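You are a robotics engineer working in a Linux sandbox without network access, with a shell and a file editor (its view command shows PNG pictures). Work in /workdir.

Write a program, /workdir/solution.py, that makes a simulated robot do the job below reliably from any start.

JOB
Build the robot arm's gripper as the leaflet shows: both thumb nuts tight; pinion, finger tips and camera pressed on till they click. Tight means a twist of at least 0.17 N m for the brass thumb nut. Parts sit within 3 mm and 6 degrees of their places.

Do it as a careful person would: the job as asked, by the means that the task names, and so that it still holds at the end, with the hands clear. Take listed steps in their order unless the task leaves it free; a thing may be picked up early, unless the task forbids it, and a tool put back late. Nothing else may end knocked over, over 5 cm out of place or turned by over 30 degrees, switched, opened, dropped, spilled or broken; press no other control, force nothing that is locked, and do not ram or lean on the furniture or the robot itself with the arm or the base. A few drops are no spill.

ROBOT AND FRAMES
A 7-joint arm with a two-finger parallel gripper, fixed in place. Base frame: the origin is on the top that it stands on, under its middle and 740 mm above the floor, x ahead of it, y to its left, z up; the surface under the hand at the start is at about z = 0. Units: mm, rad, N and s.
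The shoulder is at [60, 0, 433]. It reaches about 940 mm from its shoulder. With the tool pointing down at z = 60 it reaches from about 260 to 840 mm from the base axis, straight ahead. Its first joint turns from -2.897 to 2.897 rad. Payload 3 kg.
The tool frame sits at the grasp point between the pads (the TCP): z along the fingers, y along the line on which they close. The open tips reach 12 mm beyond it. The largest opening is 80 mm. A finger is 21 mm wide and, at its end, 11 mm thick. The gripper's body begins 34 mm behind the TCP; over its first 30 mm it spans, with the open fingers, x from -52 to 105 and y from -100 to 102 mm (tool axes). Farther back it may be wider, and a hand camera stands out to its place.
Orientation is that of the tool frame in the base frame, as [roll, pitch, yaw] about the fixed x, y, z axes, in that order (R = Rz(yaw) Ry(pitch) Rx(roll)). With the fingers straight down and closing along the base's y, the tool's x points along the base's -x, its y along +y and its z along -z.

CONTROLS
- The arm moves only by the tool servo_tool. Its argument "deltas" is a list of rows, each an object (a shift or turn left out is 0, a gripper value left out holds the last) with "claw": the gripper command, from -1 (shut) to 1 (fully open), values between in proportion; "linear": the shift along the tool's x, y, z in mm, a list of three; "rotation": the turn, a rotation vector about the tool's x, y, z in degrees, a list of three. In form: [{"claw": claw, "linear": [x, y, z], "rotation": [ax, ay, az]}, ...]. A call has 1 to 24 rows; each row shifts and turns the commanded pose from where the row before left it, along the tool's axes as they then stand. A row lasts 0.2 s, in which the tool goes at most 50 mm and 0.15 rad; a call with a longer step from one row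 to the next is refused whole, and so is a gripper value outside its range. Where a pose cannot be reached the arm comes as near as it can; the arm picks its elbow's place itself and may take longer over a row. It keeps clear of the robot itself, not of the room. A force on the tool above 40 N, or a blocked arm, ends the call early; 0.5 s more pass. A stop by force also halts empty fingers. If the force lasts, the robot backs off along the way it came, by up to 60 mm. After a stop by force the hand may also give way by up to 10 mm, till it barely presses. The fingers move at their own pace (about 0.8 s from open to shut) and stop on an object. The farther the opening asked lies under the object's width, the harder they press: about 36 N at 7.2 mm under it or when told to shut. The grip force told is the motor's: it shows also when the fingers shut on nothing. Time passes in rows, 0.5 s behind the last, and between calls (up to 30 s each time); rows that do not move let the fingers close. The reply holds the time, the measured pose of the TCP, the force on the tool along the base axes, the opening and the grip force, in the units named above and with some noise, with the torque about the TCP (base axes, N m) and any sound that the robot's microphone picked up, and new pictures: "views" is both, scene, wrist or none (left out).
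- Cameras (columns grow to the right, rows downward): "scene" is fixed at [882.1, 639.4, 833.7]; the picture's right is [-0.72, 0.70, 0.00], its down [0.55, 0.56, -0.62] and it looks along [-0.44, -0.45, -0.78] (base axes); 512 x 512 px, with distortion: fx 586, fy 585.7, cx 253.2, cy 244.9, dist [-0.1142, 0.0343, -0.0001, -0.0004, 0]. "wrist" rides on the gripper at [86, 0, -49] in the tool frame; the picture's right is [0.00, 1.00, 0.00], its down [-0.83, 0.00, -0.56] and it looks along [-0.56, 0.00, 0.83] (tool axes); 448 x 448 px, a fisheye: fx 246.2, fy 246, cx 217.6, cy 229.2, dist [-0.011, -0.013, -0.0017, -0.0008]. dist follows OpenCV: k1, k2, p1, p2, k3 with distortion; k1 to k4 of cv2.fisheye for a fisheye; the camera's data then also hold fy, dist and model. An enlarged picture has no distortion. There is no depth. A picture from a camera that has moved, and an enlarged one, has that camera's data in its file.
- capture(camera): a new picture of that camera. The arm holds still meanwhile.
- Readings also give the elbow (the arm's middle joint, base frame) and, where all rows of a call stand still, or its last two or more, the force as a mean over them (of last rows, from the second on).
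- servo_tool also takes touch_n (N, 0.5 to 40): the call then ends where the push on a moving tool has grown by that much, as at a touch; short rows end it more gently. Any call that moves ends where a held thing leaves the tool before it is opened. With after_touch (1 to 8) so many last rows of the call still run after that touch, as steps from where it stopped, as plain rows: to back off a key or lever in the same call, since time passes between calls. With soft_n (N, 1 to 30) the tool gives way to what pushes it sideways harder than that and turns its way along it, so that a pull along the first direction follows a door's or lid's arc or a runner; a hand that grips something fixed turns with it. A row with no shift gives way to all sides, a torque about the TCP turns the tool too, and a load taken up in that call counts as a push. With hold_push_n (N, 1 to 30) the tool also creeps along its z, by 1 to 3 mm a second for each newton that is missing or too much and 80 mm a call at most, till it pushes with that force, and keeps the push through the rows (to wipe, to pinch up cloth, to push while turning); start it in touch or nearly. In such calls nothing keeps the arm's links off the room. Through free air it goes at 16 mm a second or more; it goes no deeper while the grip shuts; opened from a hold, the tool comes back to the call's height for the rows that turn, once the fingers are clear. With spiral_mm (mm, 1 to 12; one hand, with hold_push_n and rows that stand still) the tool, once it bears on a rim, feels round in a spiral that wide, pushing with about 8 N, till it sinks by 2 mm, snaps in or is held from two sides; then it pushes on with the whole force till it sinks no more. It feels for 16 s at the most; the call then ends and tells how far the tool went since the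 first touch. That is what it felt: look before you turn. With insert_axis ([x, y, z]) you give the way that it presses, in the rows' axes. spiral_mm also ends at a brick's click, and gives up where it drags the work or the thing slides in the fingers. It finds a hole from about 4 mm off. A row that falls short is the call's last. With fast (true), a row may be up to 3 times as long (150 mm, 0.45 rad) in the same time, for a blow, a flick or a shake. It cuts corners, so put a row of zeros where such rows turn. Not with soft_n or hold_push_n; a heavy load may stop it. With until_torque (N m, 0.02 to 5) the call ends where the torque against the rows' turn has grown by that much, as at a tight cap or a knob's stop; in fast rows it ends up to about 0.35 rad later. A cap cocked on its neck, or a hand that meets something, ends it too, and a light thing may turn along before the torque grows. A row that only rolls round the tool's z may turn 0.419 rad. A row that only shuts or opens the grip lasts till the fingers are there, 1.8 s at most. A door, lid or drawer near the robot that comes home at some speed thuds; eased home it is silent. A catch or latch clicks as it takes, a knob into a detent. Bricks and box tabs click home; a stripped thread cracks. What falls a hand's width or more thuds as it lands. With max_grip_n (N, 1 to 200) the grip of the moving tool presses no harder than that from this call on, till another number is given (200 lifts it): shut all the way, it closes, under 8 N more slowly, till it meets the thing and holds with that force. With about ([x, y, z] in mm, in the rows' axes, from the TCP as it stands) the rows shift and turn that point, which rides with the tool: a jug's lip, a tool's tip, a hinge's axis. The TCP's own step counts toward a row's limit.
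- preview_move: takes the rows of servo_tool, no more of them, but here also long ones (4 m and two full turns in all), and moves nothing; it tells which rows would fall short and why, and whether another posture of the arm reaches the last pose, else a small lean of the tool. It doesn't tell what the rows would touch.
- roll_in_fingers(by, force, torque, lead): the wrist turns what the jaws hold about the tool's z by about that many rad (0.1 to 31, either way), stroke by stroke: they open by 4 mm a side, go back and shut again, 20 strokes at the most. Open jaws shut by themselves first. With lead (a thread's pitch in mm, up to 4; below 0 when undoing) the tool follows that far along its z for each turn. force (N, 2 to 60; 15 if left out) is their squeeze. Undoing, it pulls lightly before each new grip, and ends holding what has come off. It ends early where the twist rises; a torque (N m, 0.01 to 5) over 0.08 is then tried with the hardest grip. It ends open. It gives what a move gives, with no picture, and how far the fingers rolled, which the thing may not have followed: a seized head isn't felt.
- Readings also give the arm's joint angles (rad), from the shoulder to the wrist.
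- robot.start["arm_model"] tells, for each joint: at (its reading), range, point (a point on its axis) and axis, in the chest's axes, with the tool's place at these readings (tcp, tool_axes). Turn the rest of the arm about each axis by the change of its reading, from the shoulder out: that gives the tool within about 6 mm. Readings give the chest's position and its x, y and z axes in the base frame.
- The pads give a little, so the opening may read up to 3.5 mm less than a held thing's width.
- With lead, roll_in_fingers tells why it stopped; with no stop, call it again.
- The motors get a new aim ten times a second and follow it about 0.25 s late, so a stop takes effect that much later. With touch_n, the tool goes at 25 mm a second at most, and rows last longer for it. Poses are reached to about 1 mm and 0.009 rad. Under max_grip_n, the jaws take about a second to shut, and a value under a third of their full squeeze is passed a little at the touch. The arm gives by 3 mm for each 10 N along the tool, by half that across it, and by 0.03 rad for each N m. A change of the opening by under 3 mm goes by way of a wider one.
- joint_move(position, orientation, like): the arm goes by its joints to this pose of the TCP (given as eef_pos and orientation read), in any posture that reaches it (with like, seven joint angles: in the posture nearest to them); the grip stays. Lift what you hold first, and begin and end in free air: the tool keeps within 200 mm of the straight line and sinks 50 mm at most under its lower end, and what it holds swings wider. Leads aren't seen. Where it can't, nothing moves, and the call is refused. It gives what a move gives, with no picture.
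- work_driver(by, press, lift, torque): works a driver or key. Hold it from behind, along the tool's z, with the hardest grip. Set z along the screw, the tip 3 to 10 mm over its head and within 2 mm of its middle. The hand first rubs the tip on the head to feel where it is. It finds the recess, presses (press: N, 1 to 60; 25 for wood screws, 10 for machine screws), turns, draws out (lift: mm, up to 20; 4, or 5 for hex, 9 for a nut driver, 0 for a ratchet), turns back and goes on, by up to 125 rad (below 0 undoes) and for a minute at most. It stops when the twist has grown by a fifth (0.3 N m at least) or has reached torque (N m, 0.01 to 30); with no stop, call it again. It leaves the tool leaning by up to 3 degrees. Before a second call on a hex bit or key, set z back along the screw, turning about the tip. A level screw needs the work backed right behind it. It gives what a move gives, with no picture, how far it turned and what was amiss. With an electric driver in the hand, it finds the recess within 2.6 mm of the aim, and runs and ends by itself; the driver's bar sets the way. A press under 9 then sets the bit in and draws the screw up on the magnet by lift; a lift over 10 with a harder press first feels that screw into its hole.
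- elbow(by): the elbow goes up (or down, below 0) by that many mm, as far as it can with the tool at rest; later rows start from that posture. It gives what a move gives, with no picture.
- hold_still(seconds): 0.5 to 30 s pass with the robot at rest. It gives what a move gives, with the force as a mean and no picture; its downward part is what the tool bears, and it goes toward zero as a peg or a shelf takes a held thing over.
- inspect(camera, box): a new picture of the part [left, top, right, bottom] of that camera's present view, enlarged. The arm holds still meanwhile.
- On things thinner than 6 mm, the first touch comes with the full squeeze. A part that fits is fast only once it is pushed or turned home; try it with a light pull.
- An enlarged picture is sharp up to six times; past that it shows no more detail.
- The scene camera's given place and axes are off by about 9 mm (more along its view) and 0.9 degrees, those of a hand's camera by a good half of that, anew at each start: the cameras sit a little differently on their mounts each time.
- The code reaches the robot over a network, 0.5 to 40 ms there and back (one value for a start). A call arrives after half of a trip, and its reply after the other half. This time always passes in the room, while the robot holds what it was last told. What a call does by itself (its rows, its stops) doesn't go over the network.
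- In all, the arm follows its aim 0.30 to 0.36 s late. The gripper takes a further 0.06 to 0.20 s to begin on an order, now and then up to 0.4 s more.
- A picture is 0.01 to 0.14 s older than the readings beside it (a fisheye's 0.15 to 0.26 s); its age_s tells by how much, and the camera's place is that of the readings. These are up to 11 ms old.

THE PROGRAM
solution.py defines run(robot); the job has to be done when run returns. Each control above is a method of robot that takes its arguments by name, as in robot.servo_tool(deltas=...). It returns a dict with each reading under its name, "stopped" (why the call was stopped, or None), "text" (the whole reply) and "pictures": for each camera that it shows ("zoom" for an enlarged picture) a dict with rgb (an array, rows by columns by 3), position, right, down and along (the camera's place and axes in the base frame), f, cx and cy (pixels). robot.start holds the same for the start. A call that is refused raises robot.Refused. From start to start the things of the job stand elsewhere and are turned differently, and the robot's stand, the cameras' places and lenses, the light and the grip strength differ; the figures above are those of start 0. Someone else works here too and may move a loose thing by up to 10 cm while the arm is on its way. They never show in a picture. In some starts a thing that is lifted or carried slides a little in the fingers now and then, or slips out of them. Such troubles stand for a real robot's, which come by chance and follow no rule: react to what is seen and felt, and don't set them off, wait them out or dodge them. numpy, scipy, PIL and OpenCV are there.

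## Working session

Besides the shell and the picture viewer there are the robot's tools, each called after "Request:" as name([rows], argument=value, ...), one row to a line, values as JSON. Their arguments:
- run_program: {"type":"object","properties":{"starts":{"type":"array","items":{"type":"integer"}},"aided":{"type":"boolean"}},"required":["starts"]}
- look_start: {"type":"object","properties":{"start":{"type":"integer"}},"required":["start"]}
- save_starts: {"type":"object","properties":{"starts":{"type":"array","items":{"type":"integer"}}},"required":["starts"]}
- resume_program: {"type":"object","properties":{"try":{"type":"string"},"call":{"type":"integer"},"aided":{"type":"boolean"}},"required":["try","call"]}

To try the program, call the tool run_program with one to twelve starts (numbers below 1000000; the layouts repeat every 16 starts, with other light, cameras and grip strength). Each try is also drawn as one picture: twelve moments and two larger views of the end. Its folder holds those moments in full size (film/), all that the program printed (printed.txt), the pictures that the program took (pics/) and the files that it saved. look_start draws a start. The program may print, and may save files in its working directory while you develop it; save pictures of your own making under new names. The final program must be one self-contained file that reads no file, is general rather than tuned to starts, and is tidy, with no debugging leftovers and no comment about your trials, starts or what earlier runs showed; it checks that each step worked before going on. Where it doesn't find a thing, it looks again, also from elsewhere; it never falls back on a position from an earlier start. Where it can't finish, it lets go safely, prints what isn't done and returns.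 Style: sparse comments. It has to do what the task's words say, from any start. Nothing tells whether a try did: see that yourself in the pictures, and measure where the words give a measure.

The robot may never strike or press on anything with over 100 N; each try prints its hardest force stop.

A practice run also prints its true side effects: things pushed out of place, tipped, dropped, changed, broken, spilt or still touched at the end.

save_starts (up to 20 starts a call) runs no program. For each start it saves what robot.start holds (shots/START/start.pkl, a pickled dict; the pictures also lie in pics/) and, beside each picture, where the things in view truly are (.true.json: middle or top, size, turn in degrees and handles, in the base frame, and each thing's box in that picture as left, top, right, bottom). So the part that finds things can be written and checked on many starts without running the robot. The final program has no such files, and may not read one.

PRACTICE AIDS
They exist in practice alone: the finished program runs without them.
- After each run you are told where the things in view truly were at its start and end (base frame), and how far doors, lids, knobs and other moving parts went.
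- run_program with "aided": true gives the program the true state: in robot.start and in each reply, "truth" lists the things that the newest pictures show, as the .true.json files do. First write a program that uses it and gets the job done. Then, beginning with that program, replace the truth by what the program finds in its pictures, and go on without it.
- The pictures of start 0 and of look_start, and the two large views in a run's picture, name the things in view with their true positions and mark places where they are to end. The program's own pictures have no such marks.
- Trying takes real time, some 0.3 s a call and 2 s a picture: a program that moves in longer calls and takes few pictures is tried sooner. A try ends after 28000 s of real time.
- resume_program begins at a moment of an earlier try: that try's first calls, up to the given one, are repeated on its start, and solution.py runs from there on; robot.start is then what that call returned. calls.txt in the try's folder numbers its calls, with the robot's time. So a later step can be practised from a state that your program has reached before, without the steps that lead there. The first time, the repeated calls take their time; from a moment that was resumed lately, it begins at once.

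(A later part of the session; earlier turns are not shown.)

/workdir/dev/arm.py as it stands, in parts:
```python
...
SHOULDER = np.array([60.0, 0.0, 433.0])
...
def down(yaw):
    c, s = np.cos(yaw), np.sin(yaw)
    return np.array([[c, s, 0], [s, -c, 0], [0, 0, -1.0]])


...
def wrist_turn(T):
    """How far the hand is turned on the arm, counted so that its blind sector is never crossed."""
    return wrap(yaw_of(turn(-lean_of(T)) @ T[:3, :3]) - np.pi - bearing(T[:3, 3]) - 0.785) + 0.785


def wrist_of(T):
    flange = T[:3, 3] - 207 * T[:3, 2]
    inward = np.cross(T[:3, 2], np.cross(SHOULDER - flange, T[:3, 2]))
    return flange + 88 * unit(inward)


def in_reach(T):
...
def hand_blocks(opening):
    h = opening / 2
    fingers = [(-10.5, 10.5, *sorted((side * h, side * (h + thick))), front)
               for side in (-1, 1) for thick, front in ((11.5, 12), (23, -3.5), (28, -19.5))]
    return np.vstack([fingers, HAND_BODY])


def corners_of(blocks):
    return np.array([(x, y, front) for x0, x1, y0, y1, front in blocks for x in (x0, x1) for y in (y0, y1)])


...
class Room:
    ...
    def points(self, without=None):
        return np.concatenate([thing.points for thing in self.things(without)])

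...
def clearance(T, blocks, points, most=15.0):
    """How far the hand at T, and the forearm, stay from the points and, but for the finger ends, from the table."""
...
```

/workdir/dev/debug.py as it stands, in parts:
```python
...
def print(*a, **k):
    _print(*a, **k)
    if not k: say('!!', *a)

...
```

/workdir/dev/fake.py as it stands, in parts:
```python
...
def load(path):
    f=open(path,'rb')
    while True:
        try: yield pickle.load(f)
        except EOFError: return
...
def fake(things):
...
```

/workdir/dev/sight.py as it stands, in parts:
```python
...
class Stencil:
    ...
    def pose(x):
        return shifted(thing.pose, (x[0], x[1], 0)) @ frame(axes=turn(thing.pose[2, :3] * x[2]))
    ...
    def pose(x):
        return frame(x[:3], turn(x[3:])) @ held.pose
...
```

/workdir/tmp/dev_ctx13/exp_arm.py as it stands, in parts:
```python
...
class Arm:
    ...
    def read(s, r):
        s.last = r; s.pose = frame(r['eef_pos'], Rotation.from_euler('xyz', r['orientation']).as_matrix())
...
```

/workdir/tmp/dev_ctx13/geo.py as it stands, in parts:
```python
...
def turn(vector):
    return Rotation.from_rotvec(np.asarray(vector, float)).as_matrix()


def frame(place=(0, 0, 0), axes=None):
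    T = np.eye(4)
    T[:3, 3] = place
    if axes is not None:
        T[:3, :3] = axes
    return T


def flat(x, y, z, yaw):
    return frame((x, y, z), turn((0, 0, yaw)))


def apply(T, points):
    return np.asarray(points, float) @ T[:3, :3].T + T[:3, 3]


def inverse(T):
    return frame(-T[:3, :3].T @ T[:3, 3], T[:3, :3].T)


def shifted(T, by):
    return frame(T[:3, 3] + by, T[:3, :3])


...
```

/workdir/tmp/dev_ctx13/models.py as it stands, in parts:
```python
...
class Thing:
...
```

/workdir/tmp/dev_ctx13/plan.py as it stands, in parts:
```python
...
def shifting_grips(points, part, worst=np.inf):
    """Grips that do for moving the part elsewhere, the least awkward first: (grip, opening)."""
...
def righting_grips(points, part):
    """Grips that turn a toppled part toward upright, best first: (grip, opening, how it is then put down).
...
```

View /workdir/runs/076_start611/film.png

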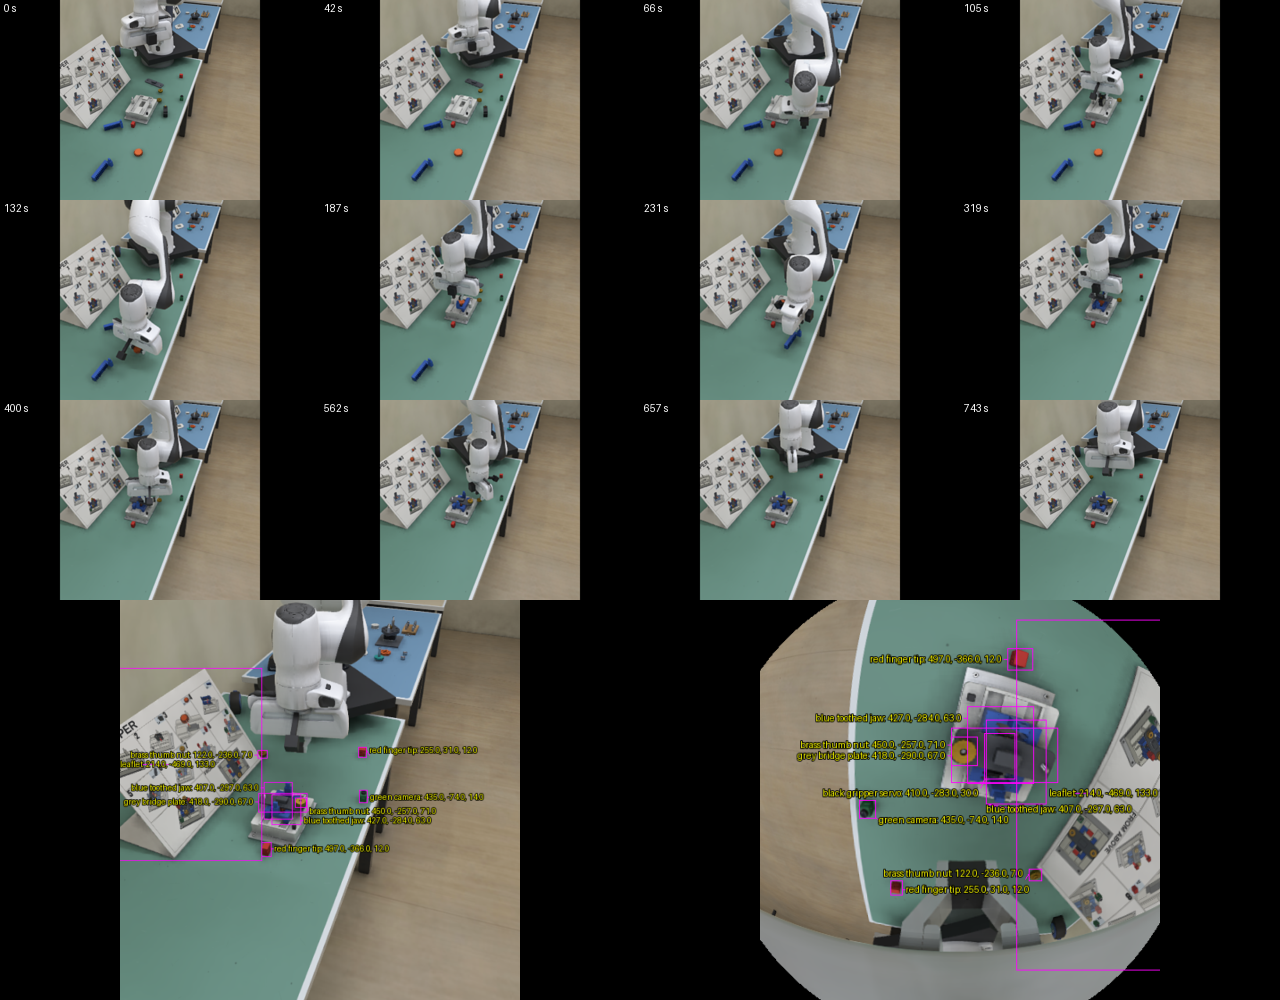

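```bash
cd /workdir; cp solution.py tmp/solution_076.py; rm -rf tmp/dev_ctx14; cp -r dev tmp/dev_ctx14; tail -n 130 runs/076_start611/calls.txt | cut -c1-170 | awk 'NR%1==0' | head -130; cat dev/plan.py
```

```text
358 561.0 s joint_move
359 562.2 s servo_tool
360 563.2 s hold_still
361 563.2 s inspect
362 564.7 s servo_tool
363 566.0 s servo_tool
364 567.2 s servo_tool
365 568.6 s servo_tool
366 569.7 s servo_tool
367 570.7 s hold_still
368 570.7 s inspect
369 572.0 s servo_tool
370 573.3 s servo_tool
371 574.1 s joint_move
372 575.0 s servo_tool
373 576.1 s joint_move
374 577.1 s hold_still
375 577.1 s inspect
376 580.9 s joint_move
377 581.9 s hold_still
378 582.0 s inspect
379 584.0 s joint_move
380 585.0 s hold_still
381 585.0 s inspect
382 587.6 s joint_move
383 588.6 s hold_still
384 588.6 s inspect
385 589.7 s joint_move
386 590.7 s hold_still
387 590.7 s inspect
388 592.0 s joint_move
389 593.1 s hold_still
390 593.1 s capture
391 594.6 s joint_move
392 595.6 s hold_still
393 595.6 s capture
394 598.0 s joint_move
395 599.0 s hold_still
396 599.1 s inspect
397 600.0 s servo_tool
398 604.4 s joint_move
399 605.4 s hold_still
400 605.4 s inspect
401 614.9 s joint_move
402 616.3 s servo_tool
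403 617.3 s hold_still
404 617.3 s inspect
405 618.9 s servo_tool
406 623.4 s joint_move
407 624.4 s hold_still
408 624.4 s inspect
409 634.2 s joint_move
410 635.0 s servo_tool
411 636.0 s hold_still
412 636.1 s inspect
413 637.0 s servo_tool
414 638.1 s servo_tool
415 642.5 s joint_move
416 643.5 s hold_still
417 643.5 s inspect
418 650.3 s joint_move
419 651.3 s hold_still
420 651.4 s capture
421 653.2 s joint_move
422 654.2 s hold_still
423 654.2 s capture
424 655.7 s joint_move
425 656.7 s hold_still
426 656.8 s capture
427 659.3 s joint_move
428 660.3 s hold_still
429 660.3 s capture
430 661.9 s joint_move
431 662.9 s hold_still
432 663.0 s capture
433 665.6 s joint_move
434 666.6 s hold_still
435 666.6 s capture
436 668.8 s joint_move
437 669.9 s hold_still
438 669.9 s capture
439 672.2 s joint_move
440 673.2 s hold_still
441 673.2 s capture
442 675.3 s joint_move
443 676.3 s hold_still
444 676.3 s capture
445 680.0 s joint_move
446 681.0 s hold_still
447 681.0 s capture
448 682.7 s joint_move
449 683.7 s hold_still
450 683.7 s capture
451 686.7 s joint_move
452 687.7 s hold_still
453 687.7 s capture
454 690.0 s servo_tool
455 694.5 s joint_move
456 695.3 s servo_tool
457 696.3 s hold_still
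458 696.4 s capture
459 698.2 s joint_move
460 699.2 s hold_still
461 699.2 s capture
462 703.0 s joint_move
463 704.0 s hold_still
464 704.0 s capture
465 707.0 s joint_move
466 708.0 s hold_still
467 708.0 s capture
468 713.0 s joint_move
469 714.0 s hold_still
470 714.0 s capture
471 716.1 s servo_tool
472 721.4 s joint_move
473 723.0 s servo_tool
474 724.0 s hold_still
475 724.0 s capture
476 726.3 s servo_tool
477 729.0 s joint_move
478 730.9 s servo_tool
479 731.9 s hold_still
480 731.9 s inspect
481 736.8 s joint_move
482 737.8 s hold_still
483 737.8 s inspect
484 740.0 s joint_move
485 741.0 s hold_still
486 741.0 s inspect
487 743.1 s joint_move


# ---------------------------------------------------------------- choosing a grip

class Grip:
    """A way to hold a part: the hand's pose on it as it comes in, and once the fingers have turned it square."""

    def __init__(self, kind, pose, square):
        self.kind, self.pose, self.square = kind, pose, square

    @cached_property
    def width(self):
        return self.breadth(self.square)

    @cached_property
    def span(self):
        return self.breadth(self.pose)

    @cached_property
    def depth(self):
        """How far the fingers reach down the part's sides."""
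        x, y, z = apply(inverse(self.pose), SURFACES[self.kind]).T
        return 12 - z[(np.abs(x) < 25) & (np.abs(y) < 25)].min(initial=12)

    def breadth(self, pose, margin=0):
        x, y, z = apply(inverse(pose), SURFACES[self.kind]).T
        return 2 * np.abs(y[(np.abs(x) < 11 + margin) & (z < 12.5 + margin) & (np.abs(y) < 32)]).max(initial=0)

    def release(self, tipping):
        """The opening at which the fingers come clear of the part, also of one that tips over between them."""
        return self.breadth(self.square, 15 * tipping) + 12


def upright_grip(kind, x, y, floor, yaw, lean=0.0, off=0.0, skew=0.0):
    """A grip over (x, y) of a standing part, with the finger ends at height `floor`.

    The hand may lean about its closing line, stand off along the pads, and come in askew.
    """
    hand = frame((off, 0, floor + 5 * np.cos(lean) + 10.5 * abs(np.sin(lean))), down(0) @ turn((0, lean, 0)))
    return Grip(kind, *[backed(flat(x, y, 0, a) @ hand, 7) for a in (yaw + skew, yaw)])


def round_about(x, y, floor, count=4, first=0.0):
    return [(x, y, floor, first + k * 2 * np.pi / count) for k in range(count)]


HOLDS = {
    'servo': round_about(-18, 0, 30.5, 2),
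    'pinion': round_about(0, 0, 2.2, 16, np.pi / 16),
    'jaw': round_about(0, 0, 26.5),
    'bridge': round_about(0, 0, 7),
    'nut': round_about(0, 0, 3, 24),
    'tip': round_about(0, 0, 7) + round_about(0, 0, 14),
    'camera': round_about(0, 0, 10) + round_about(0, 0, 14.5),
}
# Holds that do for moving a part aside, each list with its handicap.
SPARE_HOLDS = {
    'servo': [(0, round_about(-10, 0, 22, 2) + round_about(-10, 0, 30.5, 2)), (1.8, round_about(-10, 0, 31.2, 2, np.pi / 2))],
    'pinion': [(0, HOLDS['pinion']), (0.3, round_about(0, 0, 7, 16, np.pi / 16))],
    'jaw': [(0, HOLDS['jaw']), (0.2, round_about(-35, 22.5, 10, 2)), (0.5, round_about(-62, 22.5, 12, 2))],
    'bridge': [(0, HOLDS['bridge']), *[(handicap, round_about(0, side * y, 0.8, 2, np.pi / 2))
                                       for handicap, y in ((0.8, 32), (1.0, 42), (1.3, 48), (1.5, 52)) for side in (1, -1)]],
    'nut': [(0, round_about(0, 0, 4, 12)), (0.15, round_about(0, 0, 8, 12))],
    'tip': [(0, round_about(0, 0, 7)), (0.1, round_about(0, 0, 14))],
    'camera': [(0, round_about(0, 0, 8)), (0.1, round_about(0, 0, 14))],
}
GRIPS = {kind: [upright_grip(kind, *hold) for hold in holds] for kind, holds in HOLDS.items()}


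def room_to_grip(part, grip, points):
    """The opening to come in with, and the room that it leaves."""
    T = part.pose @ grip.pose
    if in_reach(T) and clearance(T, HAND_BODY, points, 2) > 1.2 and grip.width > 0 and in_reach(backed(T, grip.depth + 20)):
        for gap in (14, 8):
            blocks = hand_blocks(grip.span + gap)
            room = clearance(T, blocks, points, 8)
            if room > (3 if gap > 8 else 1.2) and clearance(T, blocks, part.points, 2) > 1:
                return grip.span + gap, room - (gap < 14)
    return 0, 0


def fitting_grips(points, part, seat, wrist=0.0):
    """Grips with room where the part lies and at its seat, best first: (grip, opening, seat as turned)."""
    seats = [seat @ flat(0, 0, 0, k * 2 * np.pi / SYMMETRY[part.kind]) for k in range(SYMMETRY[part.kind])]
    options, at_seat = [], {}
    for grip in GRIPS[part.kind]:
        opening, space = room_to_grip(part, grip, points)
        for turned in seats if space > 0 else ():
            T, P = part.pose @ grip.pose, turned @ grip.pose
            key = (*np.round(P[:3, 0], 2), round(P[2, 3]), round(grip.width))
            if key not in at_seat:
                at_seat[key] = clearance(P, hand_blocks(grip.width + 6), points, 6) if in_reach(P) else 0
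            if at_seat[key] > 1:
                effort = abs(wrist_turn(T) - wrist) + abs(wrist_turn(P) - wrist_turn(T))
                options.append((0.3 * effort + 0.3 * grip.pose[2, 3] - space - at_seat[key], len(options), grip, opening, turned))
    return [option[2:] for option in sorted(options)]


def shifting_grips(points, part, worst=np.inf):
    """Grips that do for moving the part elsewhere, the least awkward first: (grip, opening)."""
    skews = (0,) if part.kind in ('nut', 'pinion') else (0, -0.15, 0.15, -0.3, 0.3, -0.5, 0.5, -0.7, 0.7)
    ways = [(handicap + 0.8 * abs(lean) + 0.06 * abs(off) + 2.5 * abs(skew), hold, lean, off, skew)
            for handicap, holds in SPARE_HOLDS[part.kind] for hold in holds
            for off, skew in (product((0, -4, 4, -7, 7), skews) if hold[2] > 1 else product([0], skews[:3]))
            for lean in (0, -0.1, 0.1, -0.2, 0.2, -0.35, 0.35, -0.5, 0.5, 0.65, 0.76, 0.83, 0.88)]
    options = []
    for awkward, hold, lean, off, skew in sorted(ways, key=lambda way: way[0]):
        while options and options[0][0] + 0.1 < awkward:
            yield heappop(options)[2:]
        if awkward > worst:
            break
        grip = upright_grip(part.kind, *hold, lean, off, skew)
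        grip.note = (hold[:3], lean, off, skew)
        opening, space = room_to_grip(part, grip, points)
        if space > 0:
            strain = max(abs(np.linalg.norm(wrist_of(part.pose @ grip.pose) - SHOULDER) - 472) - 218, 0)
            heappush(options, (awkward + 0.02 * strain + 3 / (space + 0.5) - 0.35, id(grip), grip, opening))
    yield from (option[2:] for option in sorted(options))


def pinches(kind, axes):
    """Where a hand with these axes gets a fair hold on the part: (its pose there, the pads' contact, width)."""
    local = SURFACES[kind] @ axes
    low, high = local.min(0), local.max(0)
    for x, z in product(np.arange(low[0] - 4, high[0] + 4, 2.5), np.arange(low[2] - 8, high[2] - 5, 2)):
        across, along = np.abs(local[:, 0] - x), local[:, 2] - z
        between, pads = local[(across < 12.5) & (along < 13.5)], local[(across < 10) & (along < 11.5) & (along > -8)]
        if len(pads) > 8 and between[:, 2].min() - z > -25:
            left, right = between[:, 1].min(), between[:, 1].max()
            sides = [pads[np.abs(pads[:, 1] - y) < 1][:, ::2] for y in (left, right)]
            contact = min(map(len, sides))
            if contact > 3 and right - left < 56 and np.linalg.norm(sides[0].mean(0) - sides[1].mean(0)) < 5:
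                yield frame(axes @ (x, (left + right) / 2, z), axes), contact, right - left


def righting_grips(points, part):
    """Grips that turn a toppled part toward upright, best first: (grip, opening, how it is then put down).

    A part that would only fall back on its side is carried as it lies, to a better place.
    """
    up, shape, steady = part.pose[2, :3], SURFACES[part.kind], 0.35 if part.kind == 'servo' else 0.5
    lines, skews = np.eye(3), (0, -0.4, 0.4, -0.7, 0.7) if part.radius < 25 else (0, -0.25, 0.25)
    if part.kind in ('nut', 'pinion') and abs(up[2]) < 0.98:
        lines = np.array([unit(np.cross(UP, up)), UP])
    elif part.kind in ('nut', 'pinion'):
        lines, skews = np.c_[circle(0, 0, 1, 16)[:8], np.zeros(8)], (0,)
    leans = np.arange(-0.55, 0.91, 0.05)
    hands = down(0) @ turn(np.outer(leans, (0, 1, 0)))
    corners = corners_of(hand_blocks(50))
    lowest = (hands[:, 2] @ corners.T).min(1)
    ways = []
    for line in (line for line in (*lines, *-lines) if abs(line @ up) < 0.6):
        ahead = unit(np.cross(up, line))
        approaches = [(1.5 * abs(skew), turn(skew * up)) for skew in skews]
        if abs(line @ up) > 0.05:
            approaches.append((abs(line @ up), turn(-ahead * np.arcsin(line @ up))))
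        for lean in leans[1::2]:
            axes = np.c_[ahead, line, np.cross(ahead, line)] @ turn((0, lean, 0))
            tilts = np.arccos(np.clip(hands[:, 2] @ axes[2], -1, 1))
            if part.on_side:
                tilts = np.where(tilts < steady, tilts, 0.7 + np.abs(tilts - np.pi / 2))
            for square, contact, width in pinches(part.kind, axes):
                depths = (hands[:, 2] @ apply(inverse(square), shape).T).min(1)
                costs = np.where(lowest > depths + 1.5, np.maximum(tilts, 0.1) + 0.1 * np.abs(leans), np.inf)
                k = np.argmin(costs)
                cost = costs[k] + 0.1 * abs(lean) + 2 / contact + 0.002 * np.linalg.norm(square[:3, 3] - shape.mean(0))
                lie = frame((0, 0, -depths[k]), hands[k]) @ inverse(square)
                for extra, askew in approaches if cost < 4 else ():
                    pose = frame(square[:3, 3], askew @ axes)
                    if apply(part.pose @ pose, corners_of(hand_blocks(width + 14)))[:, 2].min() > 1.5:
                        ways.append((cost + extra, len(ways), Grip(part.kind, pose, square), lie))
    chosen = []
    for cost, _, grip, lie in sorted(ways):
        if all(np.linalg.norm(rotation_between(grip.pose, other.pose)) > 0.15 for other, _, _ in chosen):
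            opening, space = room_to_grip(part, grip, points)
            if space > 0:
                grip.note = (round(cost, 2), 'lean', np.linalg.norm(lean_of(part.pose @ grip.pose)).round(2), 'left', np.arccos(min(lie[2, 2], 1)).round(2))
                chosen.append((grip, opening, flat(0, 0, 0, yaw_of(part.pose @ grip.pose)) @ lie))
                yield chosen[-1]


def can_tip(part, points):
    """Whether the hand can come leaning far over toward the top of a part that lies on its side."""
    yaw = np.arctan2(part.pose[1, 2], part.pose[0, 2])
    hands = (frame((*part.middle[:2], 16), down(yaw + half) @ turn((0, lean, 0))) for half, lean in ((np.pi, 0.85), (0, -0.5)))
    return all(in_reach(T) and in_reach(backed(T, 50)) and abs(wrist_turn(T) - 0.785) < 2.2
               and clearance(T, hand_blocks(60), points) > 2.5 for T in hands)


def free_places(room, part, grip, seat, lie=None):
    """Poses on bare table where the part can be put down from this grip: as in lie, or else ready to be fitted."""
    points, ready = room.points(without=part), lie is None
    lie = flat(0, 0, 0, yaw_of(part.pose)) if ready else lie
    lie = shifted(lie, Thing(part.kind, lie).middle * (-1, -1, 0))
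    bare = cv2.distanceTransform(room.bare.astype(np.uint8), cv2.DIST_L2, 5) * CELL
    places = GROUND[::5, ::5][bare[::5, ::5] > 35]
    out = np.linalg.norm(places[:, :2] - SHOULDER[:2], axis=1)
    aside = np.linalg.norm(places[:, :2] - room.housing.pose[:2, 3], axis=1)
    places = places[(np.abs(out - 480) < 180) & (aside > 150) if ready else (np.abs(out - 470) < 290) & (aside > 120)]
    others, stand = cKDTree(points[:, :2]), cKDTree(SURFACES['stand'][:, :2])
    effort = (np.linalg.norm(places - part.middle, axis=1) + 0.5 * np.linalg.norm(places - seat[:3, 3], axis=1)
              - 3 * np.minimum(others.query(places[:, :2])[0], 60 + part.radius) + 200 * (stand.query(places[:, :2])[0] < 125))
    effort -= 3 * np.minimum(sample(bare, places[None, :, :2] / CELL + len(bare) / 2)[0], 100)  # room to roll in
    if not ready:
        effort += 300 * sum(np.linalg.norm(places - place, axis=1) < 100 for place in room.tipped_at)
    start, blocks = wrist_turn(part.pose @ grip.square), hand_blocks(grip.release(not ready) + 2)
    for place in places[np.argsort(effort)][:150 if ready else 400]:
        for spin in sorted(np.arange(-7, 7) * np.pi / 7, key=abs):
            there = Thing(part.kind, flat(*place, spin) @ lie)
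            foot = there.points[::10, :2]
            T = there.pose @ grip.square
            if (sample(bare, foot[None] / CELL + len(bare) / 2).min() > 25 and others.query(foot)[0].min() > 25
                    and in_reach(T) and in_reach(backed(T, 80)) and in_reach(raised(T, 100)) and abs(wrist_turn(T) - start) < 3.5
                    and all(clearance(shifted(T, z * UP), blocks, points) > (2.5 if ready or z else 1) for z in (0, 25, 60))
                    and (fitting_grips(points, there, seat) if ready else not there.on_side or can_tip(there, points))):
                yield there.pose
                break
```

```bash
cd /workdir; ls runs/076_start611/pics | grep png | tail -42 | tr '\n' ' '; cat tmp/m.py; ls runs/076_start611/film; grep -n "def find_lying" -A75 dev/sight.py
```

```text
299_zoom.png 305_zoom.png 311_zoom.png 317_zoom.png 398_zoom.png 401_zoom.png 407_zoom.png 414_zoom.png 421_zoom.png 424_zoom.png 427_zoom.png 430_zoom.png 433_zoom.png 437_wrist.png 440_wrist.png 443_zoom.png 447_zoom.png 451_zoom.png 456_zoom.png 460_zoom.png 465_zoom.png 468_wrist.png 471_wrist.png 475_wrist.png 478_wrist.png 481_wrist.png 484_wrist.png 487_wrist.png 490_wrist.png 493_wrist.png 496_wrist.png 499_wrist.png 502_wrist.png 508_wrist.png 511_wrist.png 514_wrist.png 517_wrist.png 520_wrist.png 525_wrist.png 531_zoom.png 534_zoom.png 537_zoom.png import sys, cv2, numpy as np
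d=sys.argv[1]; names=sys.argv[2:]
ims=[]
for n in names:
    import glob
    f=glob.glob(f'{d}/pics/{n}_*.png')[0]
    im=cv2.resize(cv2.imread(f),(300,300)); cv2.putText(im,n,(5,20),0,0.7,(0,0,255),2); ims.append(im)
while len(ims)%4: ims.append(np.zeros((300,300,3),np.uint8))
cv2.imwrite('tmp/m.png',np.vstack([np.hstack(ims[i:i+4]) for i in range(0,len(ims),4)]))
00_0s.png
01_42s.png
02_66s.png
03_105s.png
04_132s.png
05_187s.png
06_231s.png
07_319s.png
08_400s.png
09_562s.png
10_657s.png
11_743s.png
312:def find_lying(views, table, guess, others):
313-    """A part like the guess and near it, however and on whatever it lies; None if there is none."""
314-    kind, dark = guess.kind, {'servo', 'bridge', 'camera', 'stand'}
315-    alike = [block for thing in others if thing.kind in (kind, 'leaflet') or {kind, thing.kind} <= dark for block in thing.blocks]
316-    hiding = [block for thing in others if thing.kind != 'wall' for block in thing.blocks]
317-    evidences = [evidence_for(kind, colour_masks(view, table_tint(view, table))) * ~covered(view, alike + view.hand, 2)
318-                 for view in views]
319-    props = cKDTree(np.concatenate([thing.points for thing in others]))
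320-    housing = next(thing for thing in others if thing.kind == 'housing')
321-
322-    def credit(thing):
323-        gap = min(thing.points[:, 2].min(), props.query(thing.points)[0].min())
324-        marks = sum(mark_shown(view, thing) for view in views)
325-        foreseen = thing.on_side and thing.pose[:3, 2] @ guess.pose[:3, 2] > 0.5
326-        return thing.score + 0.05 * marks + 0.02 * thing.upright + 0.03 * foreseen - 0.025 * np.clip(abs(gap - 0.8) - 1, 0, 4)
327-
328-    for middle in lumps(views, evidences, guess.middle, hiding)[:3]:
329-        options = [thing for thing in fit_lying(views, evidences, kind, middle, hiding, housing) if sunk(thing.points, housing) < 7]
330-        DEBUG(options=options)
331-        thing = max(options, key=credit, default=None)
332-        if thing and thing.score > 0.45 and credit(thing) > 0.36:
333-            return at_rest(thing, props.query(thing.points)[0].min() < 3)
334-    return None
335-
336-
337-def at_rest(thing, propped):
338-    """The thing levelled and set on the table, where it is near enough to that."""
339-    pose = thing.pose
340-    steepest = max((*pose[:3, :3].T, *-pose[:3, :3].T), key=lambda axis: axis[2])
341-    if pose[2, 2] > np.cos(0.12 if propped else 0.35):
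342-        pose = flat(*thing.middle, yaw_of(pose)) @ frame(-apply(inverse(pose), thing.middle))
343-    elif steepest[2] > np.cos(0.12) and not propped:
344-        pose = frame(thing.middle, turn(np.cross(steepest, UP))) @ frame(-thing.middle) @ pose
345-    low = pose[2, 3] if pose[2, 2] == 1 else apply(pose, SURFACES[thing.kind])[:, 2].min()
346-    return Thing(thing.kind, shifted(pose, -low * UP) if low < (2.5 if propped else 8) else pose, thing.score)
347-
348-
349-CELL = 5.0
350-GROUND = np.dstack([*np.meshgrid(*[np.arange(-220, 220) * CELL] * 2), np.zeros((440, 440))])
351-
352-
353-def ground_map(view, image, z=0.0):
354-    """The image as seen from above, at a level, in the cells of GROUND."""
355-    places = GROUND + (0, 0, z)
356-    pixels = view.project(places.reshape(-1, 3)).reshape(*places.shape[:2], 2)
357-    seen = ((pixels > 0) & (pixels < np.array(image.shape[::-1]) - 1)).all(2) & (view.depth(places) > 50)
358-    return sample(image.astype(np.float32), pixels) * seen
359-
360-
361-def white_and_table(view, table):
362-    masks, blind = colour_masks(view, table), covered(view, view.hand, 6)
363-    return masks['white'] & ~blind, masks['table'] & ~blind
364-
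365-
366-def find_housing(view, table):
367-    """A white block with table all round it, either way round."""
368-    masks = white_and_table(view, table)
369-    radius = np.hypot(*np.mgrid[-28:29, -28:29]) * CELL
370-    disc, ring = radius < 55, (radius > 112) & (radius < 140)
371-    white, green = (ground_map(view, mask, 20) for mask in masks)
372-    score = cv2.filter2D(white, -1, disc / disc.sum()) * cv2.filter2D(green, -1, ring / ring.sum())
373-    place = GROUND[np.unravel_index(np.argmax(score), score.shape)]
374-    evidence = np.select(masks, (1, -1), 0.2).astype(np.float32)
375-    housing = match(view, evidence, 'housing', turned_poses('housing', place, 48), 40)
376-    return housing if score.max() > 0.35 and housing.score > 0.5 else None
377-
378-
379-def find_leaflet(view, table, housing):
380-    """The leaflet, by its lower edge: white behind it, table in front and beyond both ends."""
381-    white, green = (ground_map(view, mask) for mask in white_and_table(view, table))
382-    row, column = np.round(housing.pose[1::-1, 3] / CELL + len(white) / 2).astype(int)
383-    white, green, places = (m[max(row - 130, 0):row + 130, max(column - 130, 0):column + 130] for m in (white, green, GROUND))
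384-    down_rows, across = np.mgrid[-52:53, -52:53] * CELL
385-    best, found = 0.45, None
386-    for yaw in np.radians(np.arange(0, 360, 3)):
387-        x, y = across * np.cos(yaw) + down_rows * np.sin(yaw), down_rows * np.cos(yaw) - across * np.sin(yaw)
```

```bash
cd /workdir; python3 tmp/m.py runs/076_start611 398 401 407 414 421 424 427 430 433 437 440 443 447 451 456 460
```

```text
(no output)
```

View /workdir/tmp/m.png

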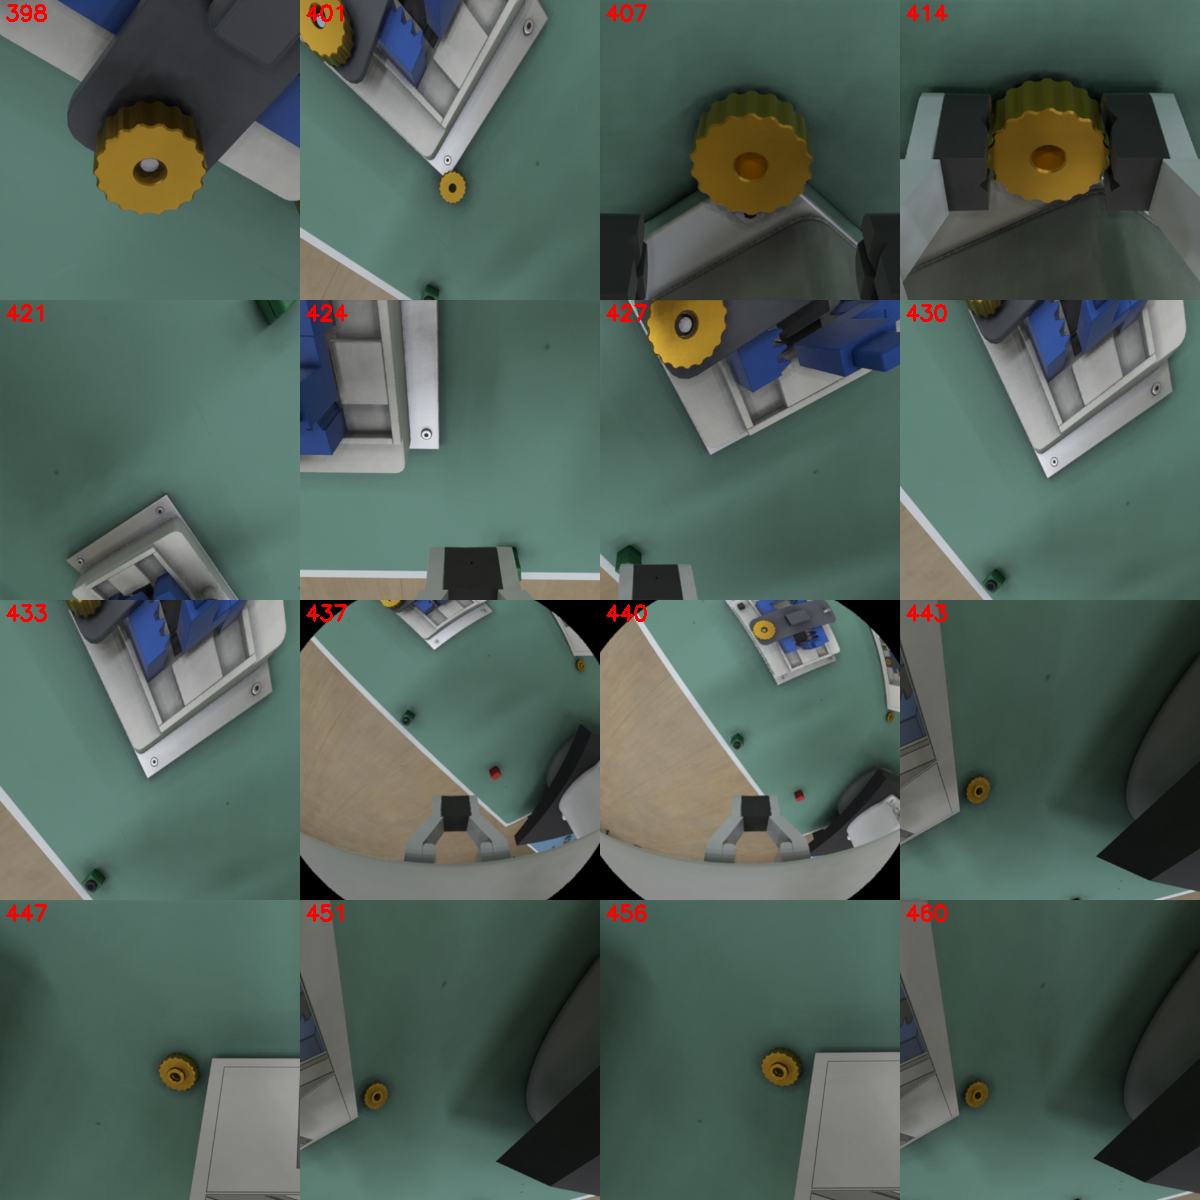

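```bash
cd /workdir; cat dev/t_dry.py; cat dev/build.sh; cat dev/t_plan.py; sed -n 387,430p dev/sight.py
```

```text
# dry run of all planning with a kinematic arm: python t_dry.py jitter seed layouts...
exec(open('dev/fake.py').read())
LAY=pickle.load(open('dev/layouts.pkl','rb'))
def dry(i,jit,seed):
    rng=np.random.default_rng(seed*100+i); d=LAY[i]; notes=[]
    housing=Thing('housing',d['H']); leaflet=Thing('leaflet',d['L'])
    back=apply(inverse(housing.pose),leaflet.pose[:3,3])[1]
    b=Builder(R); arm=b.arm; room=b.room; room.housing=housing
    room.fixed+=[housing,Thing('peg',d['H']),leaflet,Thing('wall',housing.pose@flat(0,back,0,np.pi*(back>0)))]
    room.loose=[Thing(*p[:2]) for p in d['parts']]
    room.bare=cv2.morphologyEx(d['bare'].astype(np.uint8),cv2.MORPH_CLOSE,np.ones((41,41),np.uint8))>0
    for p in room.loose:
        p.pose=shifted(p.pose,(*rng.normal(0,.7,2),0))@flat(0,0,0,rng.normal(0,.02))
        if rng.random()<jit:
            tree=cKDTree(room.points(p)[:,:2])
            for _ in range(50):
                a=rng.uniform(0,6.28); q=Thing(p.kind,shifted(p.pose,rng.uniform(40,100)*np.array([np.cos(a),np.sin(a),0]))@flat(0,0,0,rng.uniform(-.5,.5)))
                if tree.query(q.points[:,:2])[0].min()>15 and 230<np.hypot(*q.middle[:2])<860 and sample(room.bare.astype(np.float32),q.points[None,::10,:2]/CELL+220).min()>.5:
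                    p.pose=q.pose; break
    def go(T,a=None,h=0):
        a=arm.chain.posture(T) if a is None else a
        if a is None: notes.append(f'UNREACH{T[:3,3].round()}')
        else: arm.angles=a
        arm.aim=arm.pose=T.copy(); return True
    arm.follow=lambda poses,**k: go(poses[-1])
    arm.swing=go
    arm.settle=go; arm.ease_off=lambda:None
    def grip(o,f=200): arm.width=o if o>0 else b.next_width
    arm.grip=grip
    class V: pass
    def look(p,h): v=V(); v.pose=arm.pose@arm.mount; return v
    arm.look=look
    def look_closer(part,*a):
        if not b.go_and_look(part.middle,100,230,part=part): notes.append(f'NOVIEW {part.kind}{part.middle.round()}')
        return part
    b.look_closer=b.examine=look_closer
    b.comb=lambda *a:iter(())
    b.confirm=lambda p:None
    def size_up(part,g): b.grip,b.held=g,Thing(part.kind,inverse(g.square))
    b.size_up=size_up
    pick=b.pick
    def pick2(part,g,o):
        b.next_width=g.width-1; ok=pick(part,g,o)
        notes.append((part.kind[:3] if ok else 'x')+('' if g in GRIPS[part.kind] else '*')); return ok
    b.pick=pick2
    locate=b.locate
    def locate2(kind):
        if sum('cannot get' in n for n in notes)>2: raise GiveUp('stuck')
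        return locate(kind)
    b.locate=locate2
    def insert(step,seat):
        P=seat@inverse(b.held.pose)
        if clearance(P,hand_blocks(b.grip.width+6),room.points())<.3: notes.append('TIGHTSEAT')
        go(P); arm.clicked=True; return True
    b.insert=insert; b.screw_down=lambda *a:None; b.is_seated=lambda p,s:True; b.glance=lambda p:p
    globals()['print']=lambda *a:notes.append('<'+' '.join(map(str,a))+'>')
    go(frame(pickle.load(open(f'shots/{i}/start.pkl','rb'))['eef_pos'],down(np.pi))); t=time.time()
    notes.append(f'g{b.gauge()(arm.pose):.0f}')
    if not b.go_and_look(housing.pose[:3,3]+30*UP,200,250): notes.append('NOFIRST')
    try:
        b.clear_surroundings()
        for s in STEPS: b.fit(s)
        res='ok'
    except GiveUp as e: res=f'FAIL {e} {[(p.kind,p.pose[:2,3].round(),round(np.degrees(yaw_of(p.pose)))) for p in room.loose if p.kind==STEPS[len(room.fitted)].kind]}'
    b.withdraw()
    del globals()['print']
    print(i,seed,res,round(time.time()-t),' '.join(notes)[:400],flush=True)
    return b
if __name__=='__main__':
    for i in sys.argv[3:]: dry(int(i),float(sys.argv[1]),int(sys.argv[2]))
cd /workdir; cat dev/geo.py dev/models.py dev/sight.py dev/arm.py dev/plan.py dev/job0.py dev/debug.py dev/job1.py dev/spy_run.py "$@" > solution.py; python3 -c "import ast;ast.parse(open('solution.py').read())"; python3 -m pyflakes solution.py 2>/dev/null | head
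import sys,json,pickle,time
exec(''.join(open(f'dev/{n}.py').read() for n in ('geo','models','sight','arm','plan')))
src=open('dev/job1.py').read(); exec(src[src.index('class Step'):src.index('class Builder')])
LAY=pickle.load(open('dev/layouts.pkl','rb'))
def shift(room,part,seat,line,tag):
    t=time.time(); pts=room.points(part); g=shifting_grips(pts,part); t1=time.time()
    if not g: line.append(f'{tag}{part.kind[:3]}:NONE{part.middle[:2].round()}'); return
    g,op=g[0]; th=next(free_places(room,part,g,seat),None)
    line.append(f'{tag}{part.kind[:3]}:[{part.middle[:2].round()} {g.note} r{room_to_grip(part,g,pts)[1]:.1f} ->{None if th is None else th[:2,3].round()} {t1-t:.0f}+{time.time()-t1:.0f}s]')
    if th is not None: part.pose=th
for i in map(int,sys.argv[1:]):
    d=LAY[i]; room=Room(); room.housing=Thing('housing',d['H']); room.fixed+=[Thing('housing',d['H']),Thing('peg',d['H']),Thing('leaflet',d['L'])]; room.loose=[Thing(*p) for p in d['parts']]; room.bare=d['bare']
    room.bare=cv2.morphologyEx(room.bare.astype(np.uint8),cv2.MORPH_CLOSE,np.ones((41,41),np.uint8))>0
    line=[]; t0=time.time()
    for part in room.loose:
        last=max(k for k,s in enumerate(STEPS) if s.kind==part.kind)
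        pts=np.concatenate([t.points for t in room.fixed[1:2]+[Thing(s.kind,d['H']@s.seat) for s in STEPS[:last]]])
        if np.linalg.norm(part.middle-d['H'][:3,3])<160 and not shifting_grips(pts,part,0.7): shift(room,part,d['H']@STEPS[last].seat,line,'EARLY ')
    for step in STEPS:
        seat=d['H']@step.seat
        c=[p for p in room.loose if p.kind==step.kind]; part=min(c,key=lambda p:np.linalg.norm(p.middle-seat[:3,3]))
        if not fitting_grips(room.points(part),part,seat,0): shift(room,part,seat,line,'')
        room.loose.remove(part); room.fixed.append(Thing(step.kind,seat))
    print(i,' '.join(line),round(time.time()-t0,1))
        x, y = across * np.cos(yaw) + down_rows * np.sin(yaw), down_rows * np.cos(yaw) - across * np.sin(yaw)
        behind, front = (np.abs(x) < 205) & (y < 0) & (y > -45), (np.abs(x) < 210) & (y > 0) & (y < 20)
        ends = (np.abs(np.abs(x) - 230) < 18) & (np.abs(y + 5) < 8)
        score = (cv2.filter2D(white, -1, behind / behind.sum())
                 * cv2.filter2D(green, -1, 0.7 * front / front.sum() + 0.3 * ends / ends.sum()))
        score *= (housing.pose[:2, 3] - places[..., :2]) @ (-np.sin(yaw), np.cos(yaw)) > 60
        if score.max() > best:
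            best = score.max()
            found = Thing('leaflet', flat(*places[np.unravel_index(np.argmax(score), score.shape)], yaw) @ LEAFLET_LEAN, best)
    return found


def sighting(view):
    """How surely the picture shows housing and leaflet, and the two of them."""
    table = table_tint(view)
    housing = find_housing(view, table)
    leaflet = housing and find_leaflet(view, table, housing)
    if not leaflet:
        return 0.0, None, None
    housing = refine(view, housing, reaches=(4, 3, 2, 2))
    return min(leaflet.score, housing.score + 0.35), housing, leaflet


def refine_leaflet(views, table, leaflet):
    """The leaflet's pose at which the table shows just outside its rim and not inside it."""
    rim = np.array([(x, 0, 0) for x in range(-200, 201, 20)] + [(x, 0, z) for x in (-210, 210) for z in range(10, 120, 10)], float)
    outward = np.where(rim[:, 2:] > 0, rim * (1 / 210, 0, 0), -UP)
    margins = np.multiply.outer((2, 4, 8, 16, 32), outward)
    greens = [np.pad(colour_masks(view, table)['table'] * 2 - np.float32(1), 1) for view in views]
    facing = [((apply(inverse(leaflet.pose), view.pose[:3, 3]) - rim) * outward).sum(1) < 0 for view in views]

    def contrast(pose):
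        sides = apply(pose, np.concatenate([rim + margins, rim - margins]))
        shown = [sample(green, view.project(sides.reshape(-1, 3)).reshape(10, -1, 2) + 1) for view, green in zip(views, greens)]
        return sum((np.maximum(s[:5], 0) * np.maximum(-s[5:], 0))[:, seen].sum() for s, seen in zip(shown, facing))

    foot = leaflet.pose @ inverse(LEAFLET_LEAN)
    for step in (32, 16, 8, 8, 4, 4, 2, 1):
        foot = max((foot @ flat(step * x, step * y / 3, 0, step * a / 400) for x, y, a in product((0, -1, 1), repeat=3)),
                   key=lambda T: contrast(T @ LEAFLET_LEAN))
    return foot @ LEAFLET_LEAN
```

```bash
cd /workdir; cat dev/fake.py | head -30; cat > tmp/b.py <<'E'
exec(open('dev/fake.py').read())
LAY=pickle.load(open('dev/layouts.pkl','rb'))
d=LAY[3]; room=Room(); housing=room.housing=Thing('housing',d['H']); leaflet=Thing('leaflet',d['L'])
back=apply(inverse(housing.pose),leaflet.pose[:3,3])[1]
room.fixed+=[housing,Thing('peg',d['H']),leaflet,Thing('wall',housing.pose@flat(0,back,0,np.pi*(back>0)))]
print(apply(leaflet.pose,[(-210,0,0),(210,0,0),(0,0,148)]).round())
pts=room.points()
nut=Thing('nut',frame((122,-236,14),turn((np.pi,0,0))))
t=time.time(); print('righting',len(list(righting_grips(pts,nut))),time.time()-t)
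up=Thing('nut',frame((122,-236,0)))
print('shifting',[g.note for g,o in islice(shifting_grips(pts,up),3)])
res=[]
for yaw,lean,cross in product(np.arange(32)*np.pi/16,np.arange(-.6,.95,.1),(0,-.12,.12,-.24,.24)):
    R_=down(yaw)@turn((0,lean,0))@turn((cross,0,0))
    for off in (0,-4,4):
        T=frame(nut.middle+R_[:,0]*off,R_); bl=hand_blocks(32)
        low=apply(T,corners_of(bl[bl[:,4]>=12]))[:,2].min()
        T=shifted(T,(2-low)/R_[2,2]*R_[:,2])
        res.append((clearance(T,bl,pts),in_reach(T),round(yaw,2),round(lean,2),cross,off,round(np.linalg.norm(wrist_of(T)-SHOULDER)),round(wrist_turn(T),2)))
res.sort(reverse=True)
for r in res[:8]: print(r)
print()
for r in [r for r in res if r[1]][:10]: print(r)
E
python3 tmp/b.py
```

```text
import sys,json,pickle,time
exec(''.join(open(f'dev/{n}.py').read() for n in ('geo','models','sight','arm','plan','job0')))
DEBUG=lambda **k:None
say=lambda *a:None
Scout.say=lambda *a:None
exec(open('dev/job1.py').read())
np.set_printoptions(precision=2,suppress=True,linewidth=200)
def load(path):
    f=open(path,'rb')
    while True:
        try: yield pickle.load(f)
        except EOFError: return
class R:
    start=pickle.load(open('shots/1/start.pkl','rb'))
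    Refused=ValueError
def fake(things):
    b=Builder(R); arm=b.arm
    b.room.fixed=[t for t in things if t.kind in('stand','housing','peg','leaflet','wall')]
    b.room.housing=b.room.fixed[1]
    b.room.loose=[t for t in things if t not in b.room.fixed]
    def along(c):
        if len(c)>1: arm.aim=arm.pose=c[-1]; arm.angles=arm.chain.posture(c[-1]) if not np.allclose(c[0],c[-1]) else arm.angles
        return True
    def swing(T,a,h=0): arm.aim=arm.pose=T; arm.angles=a; return True
    arm.along,arm.swing=along,swing
    return b
def place(b,T): b.arm.aim=b.arm.pose=T; b.arm.angles=b.arm.chain.posture(T)
[[ 145. -248.    0.]
 [ 426. -560.    0.]
 [ 236. -449.  132.]]
righting 0 2.682210922241211
shifting []
(np.float64(6.763599134972096), np.False_, np.float64(5.11), np.float64(0.2), -0.24, 0, 252, np.float64(3.24))
(np.float64(4.599179815550649), np.False_, np.float64(5.11), np.float64(0.2), -0.24, -4, 250, np.float64(3.24))
(np.float64(4.222825929229657), np.False_, np.float64(5.11), np.float64(0.2), -0.24, 4, 254, np.float64(3.24))
(np.float64(3.693891340613809), np.False_, np.float64(5.11), np.float64(0.1), -0.24, -4, 251, np.float64(3.25))
(np.float64(3.431124176140266), np.False_, np.float64(4.91), np.float64(0.3), -0.24, -4, 249, np.float64(3.02))
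(np.float64(3.2074100515541026), np.False_, np.float64(1.37), np.float64(-0.3), 0.24, 4, 252, np.float64(-0.52))
(np.float64(3.1256996261354573), np.False_, np.float64(1.37), np.float64(-0.3), 0.24, 0, 254, np.float64(-0.51))
(np.float64(3.103583322464189), np.False_, np.float64(5.11), np.float64(0.3), -0.12, 4, 261, np.float64(3.25))

(np.float64(0.0), np.True_, np.float64(5.11), np.float64(-0.0), 0.24, 4, 267, np.float64(3.29))
(np.float64(0.0), np.True_, np.float64(5.11), np.float64(-0.0), 0.24, 0, 264, np.float64(3.29))
(np.float64(0.0), np.True_, np.float64(5.11), np.float64(-0.0), 0.24, -4, 262, np.float64(3.29))
(np.float64(0.0), np.True_, np.float64(5.11), np.float64(-0.0), 0.12, 4, 265, np.float64(3.28))
(np.float64(0.0), np.True_, np.float64(5.11), np.float64(-0.1), 0.12, 4, 273, np.float64(3.27))
(np.float64(0.0), np.True_, np.float64(5.11), np.float64(-0.1), 0.12, 0, 270, np.float64(3.28))
(np.float64(0.0), np.True_, np.float64(5.11), np.float64(-0.1), 0.12, -4, 268, np.float64(3.28))
(np.float64(0.0), np.True_, np.float64(5.11), np.float64(-0.1), 0, 4, 273, np.float64(3.27))
(np.float64(0.0), np.True_, np.float64(5.11), np.float64(-0.1), 0, 0, 270, np.float64(3.28))
(np.float64(0.0), np.True_, np.float64(5.11), np.float64(-0.1), 0, -4, 267, np.float64(3.28))
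```

View /workdir/runs/076_start610/film.png

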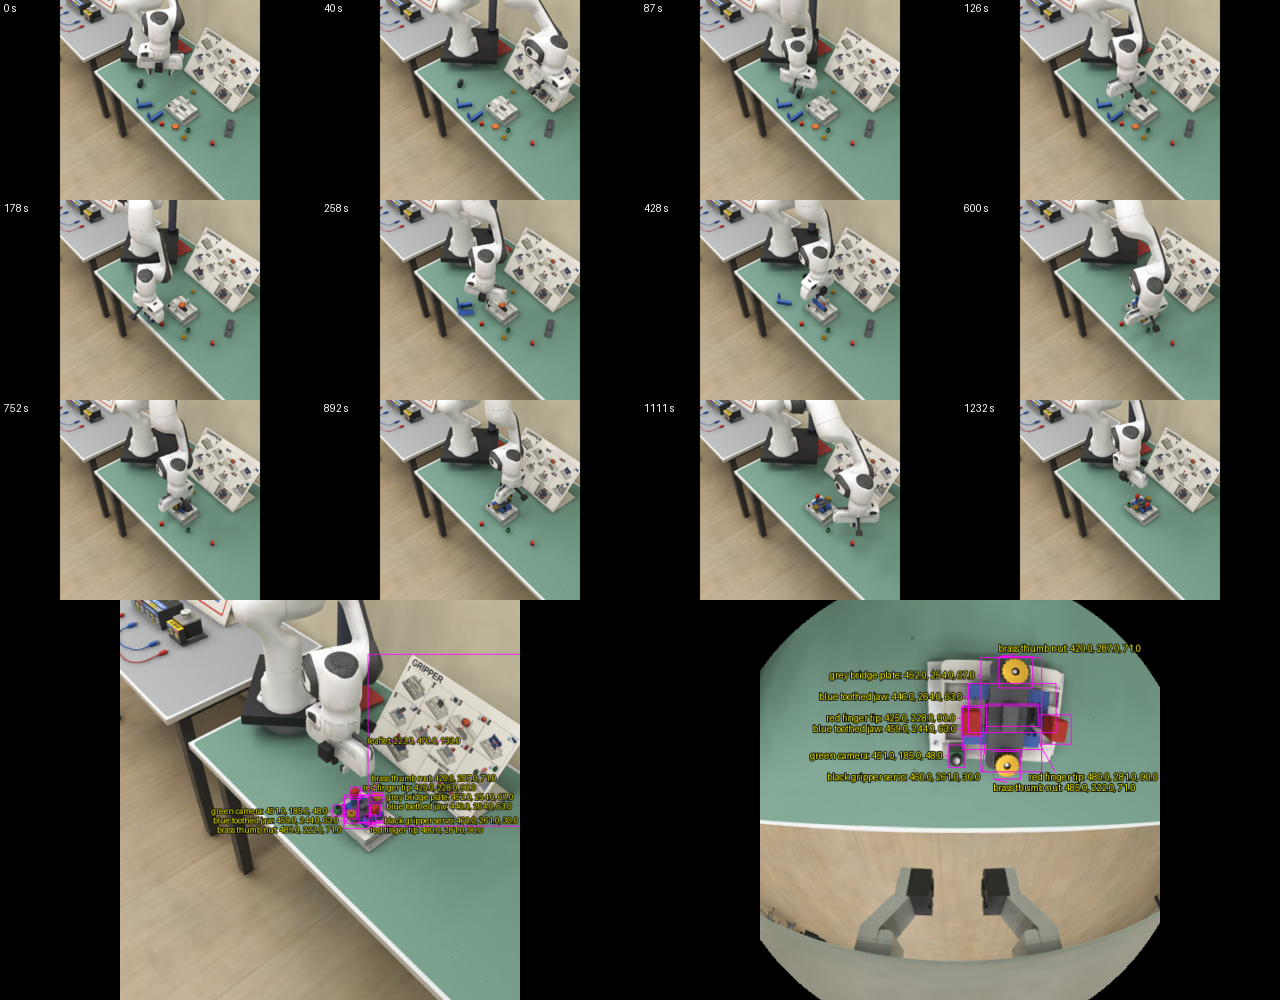

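```bash
cd /workdir; sh dev/build.sh; cat dev/rep.py
```

```text
import sys,glob,re
for d in sorted(glob.glob(f'runs/{sys.argv[1]}_*')):
    L=open(d+'/say.txt').read().split('\n')
    ev=[]
    for l in L:
        if l.startswith('tight'): ev.append('T'+l.split()[1])
        elif l.startswith('DROPPED'): ev.append('DROP')
        elif l.startswith(('CENTRED','HANGS')): ev.append(l.split()[0])
        elif l.startswith('INJECT'): ev.append('#'+l.split()[1])
        elif l.startswith('missed'): ev.append('MISS')
        elif l.startswith('SPIRAL'): ev.append('sp')
        elif l.startswith('brisk'): ev.append('b')
        elif l.endswith('SLID'): ev.append('slid')
        elif l.startswith('examined'):
            m=re.search(r'up \[(.*?)\]',l); ev.append('ex:'+l.split()[1][:3]+(f'({float(m[1].split()[2]):.1f})' if m else '-'))
        elif l.startswith('!!') and 'slipped' not in l and 'is built' not in l: ev.append('<'+l[3:60]+'>')
        elif l.startswith('FINAL'):
            v=re.findall(r'(\w+) ([\d.]+)/(\d+)/(\d+)',l); w=max(v,key=lambda x:float(x[1])); ev.append(f'| n{len(v)} worst {w[0]} {w[1]}mm yaw{max(int(x[2]) for x in v)} tilt{max(int(x[3]) for x in v)}')
    print(d.split('start')[1],*ev)
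```

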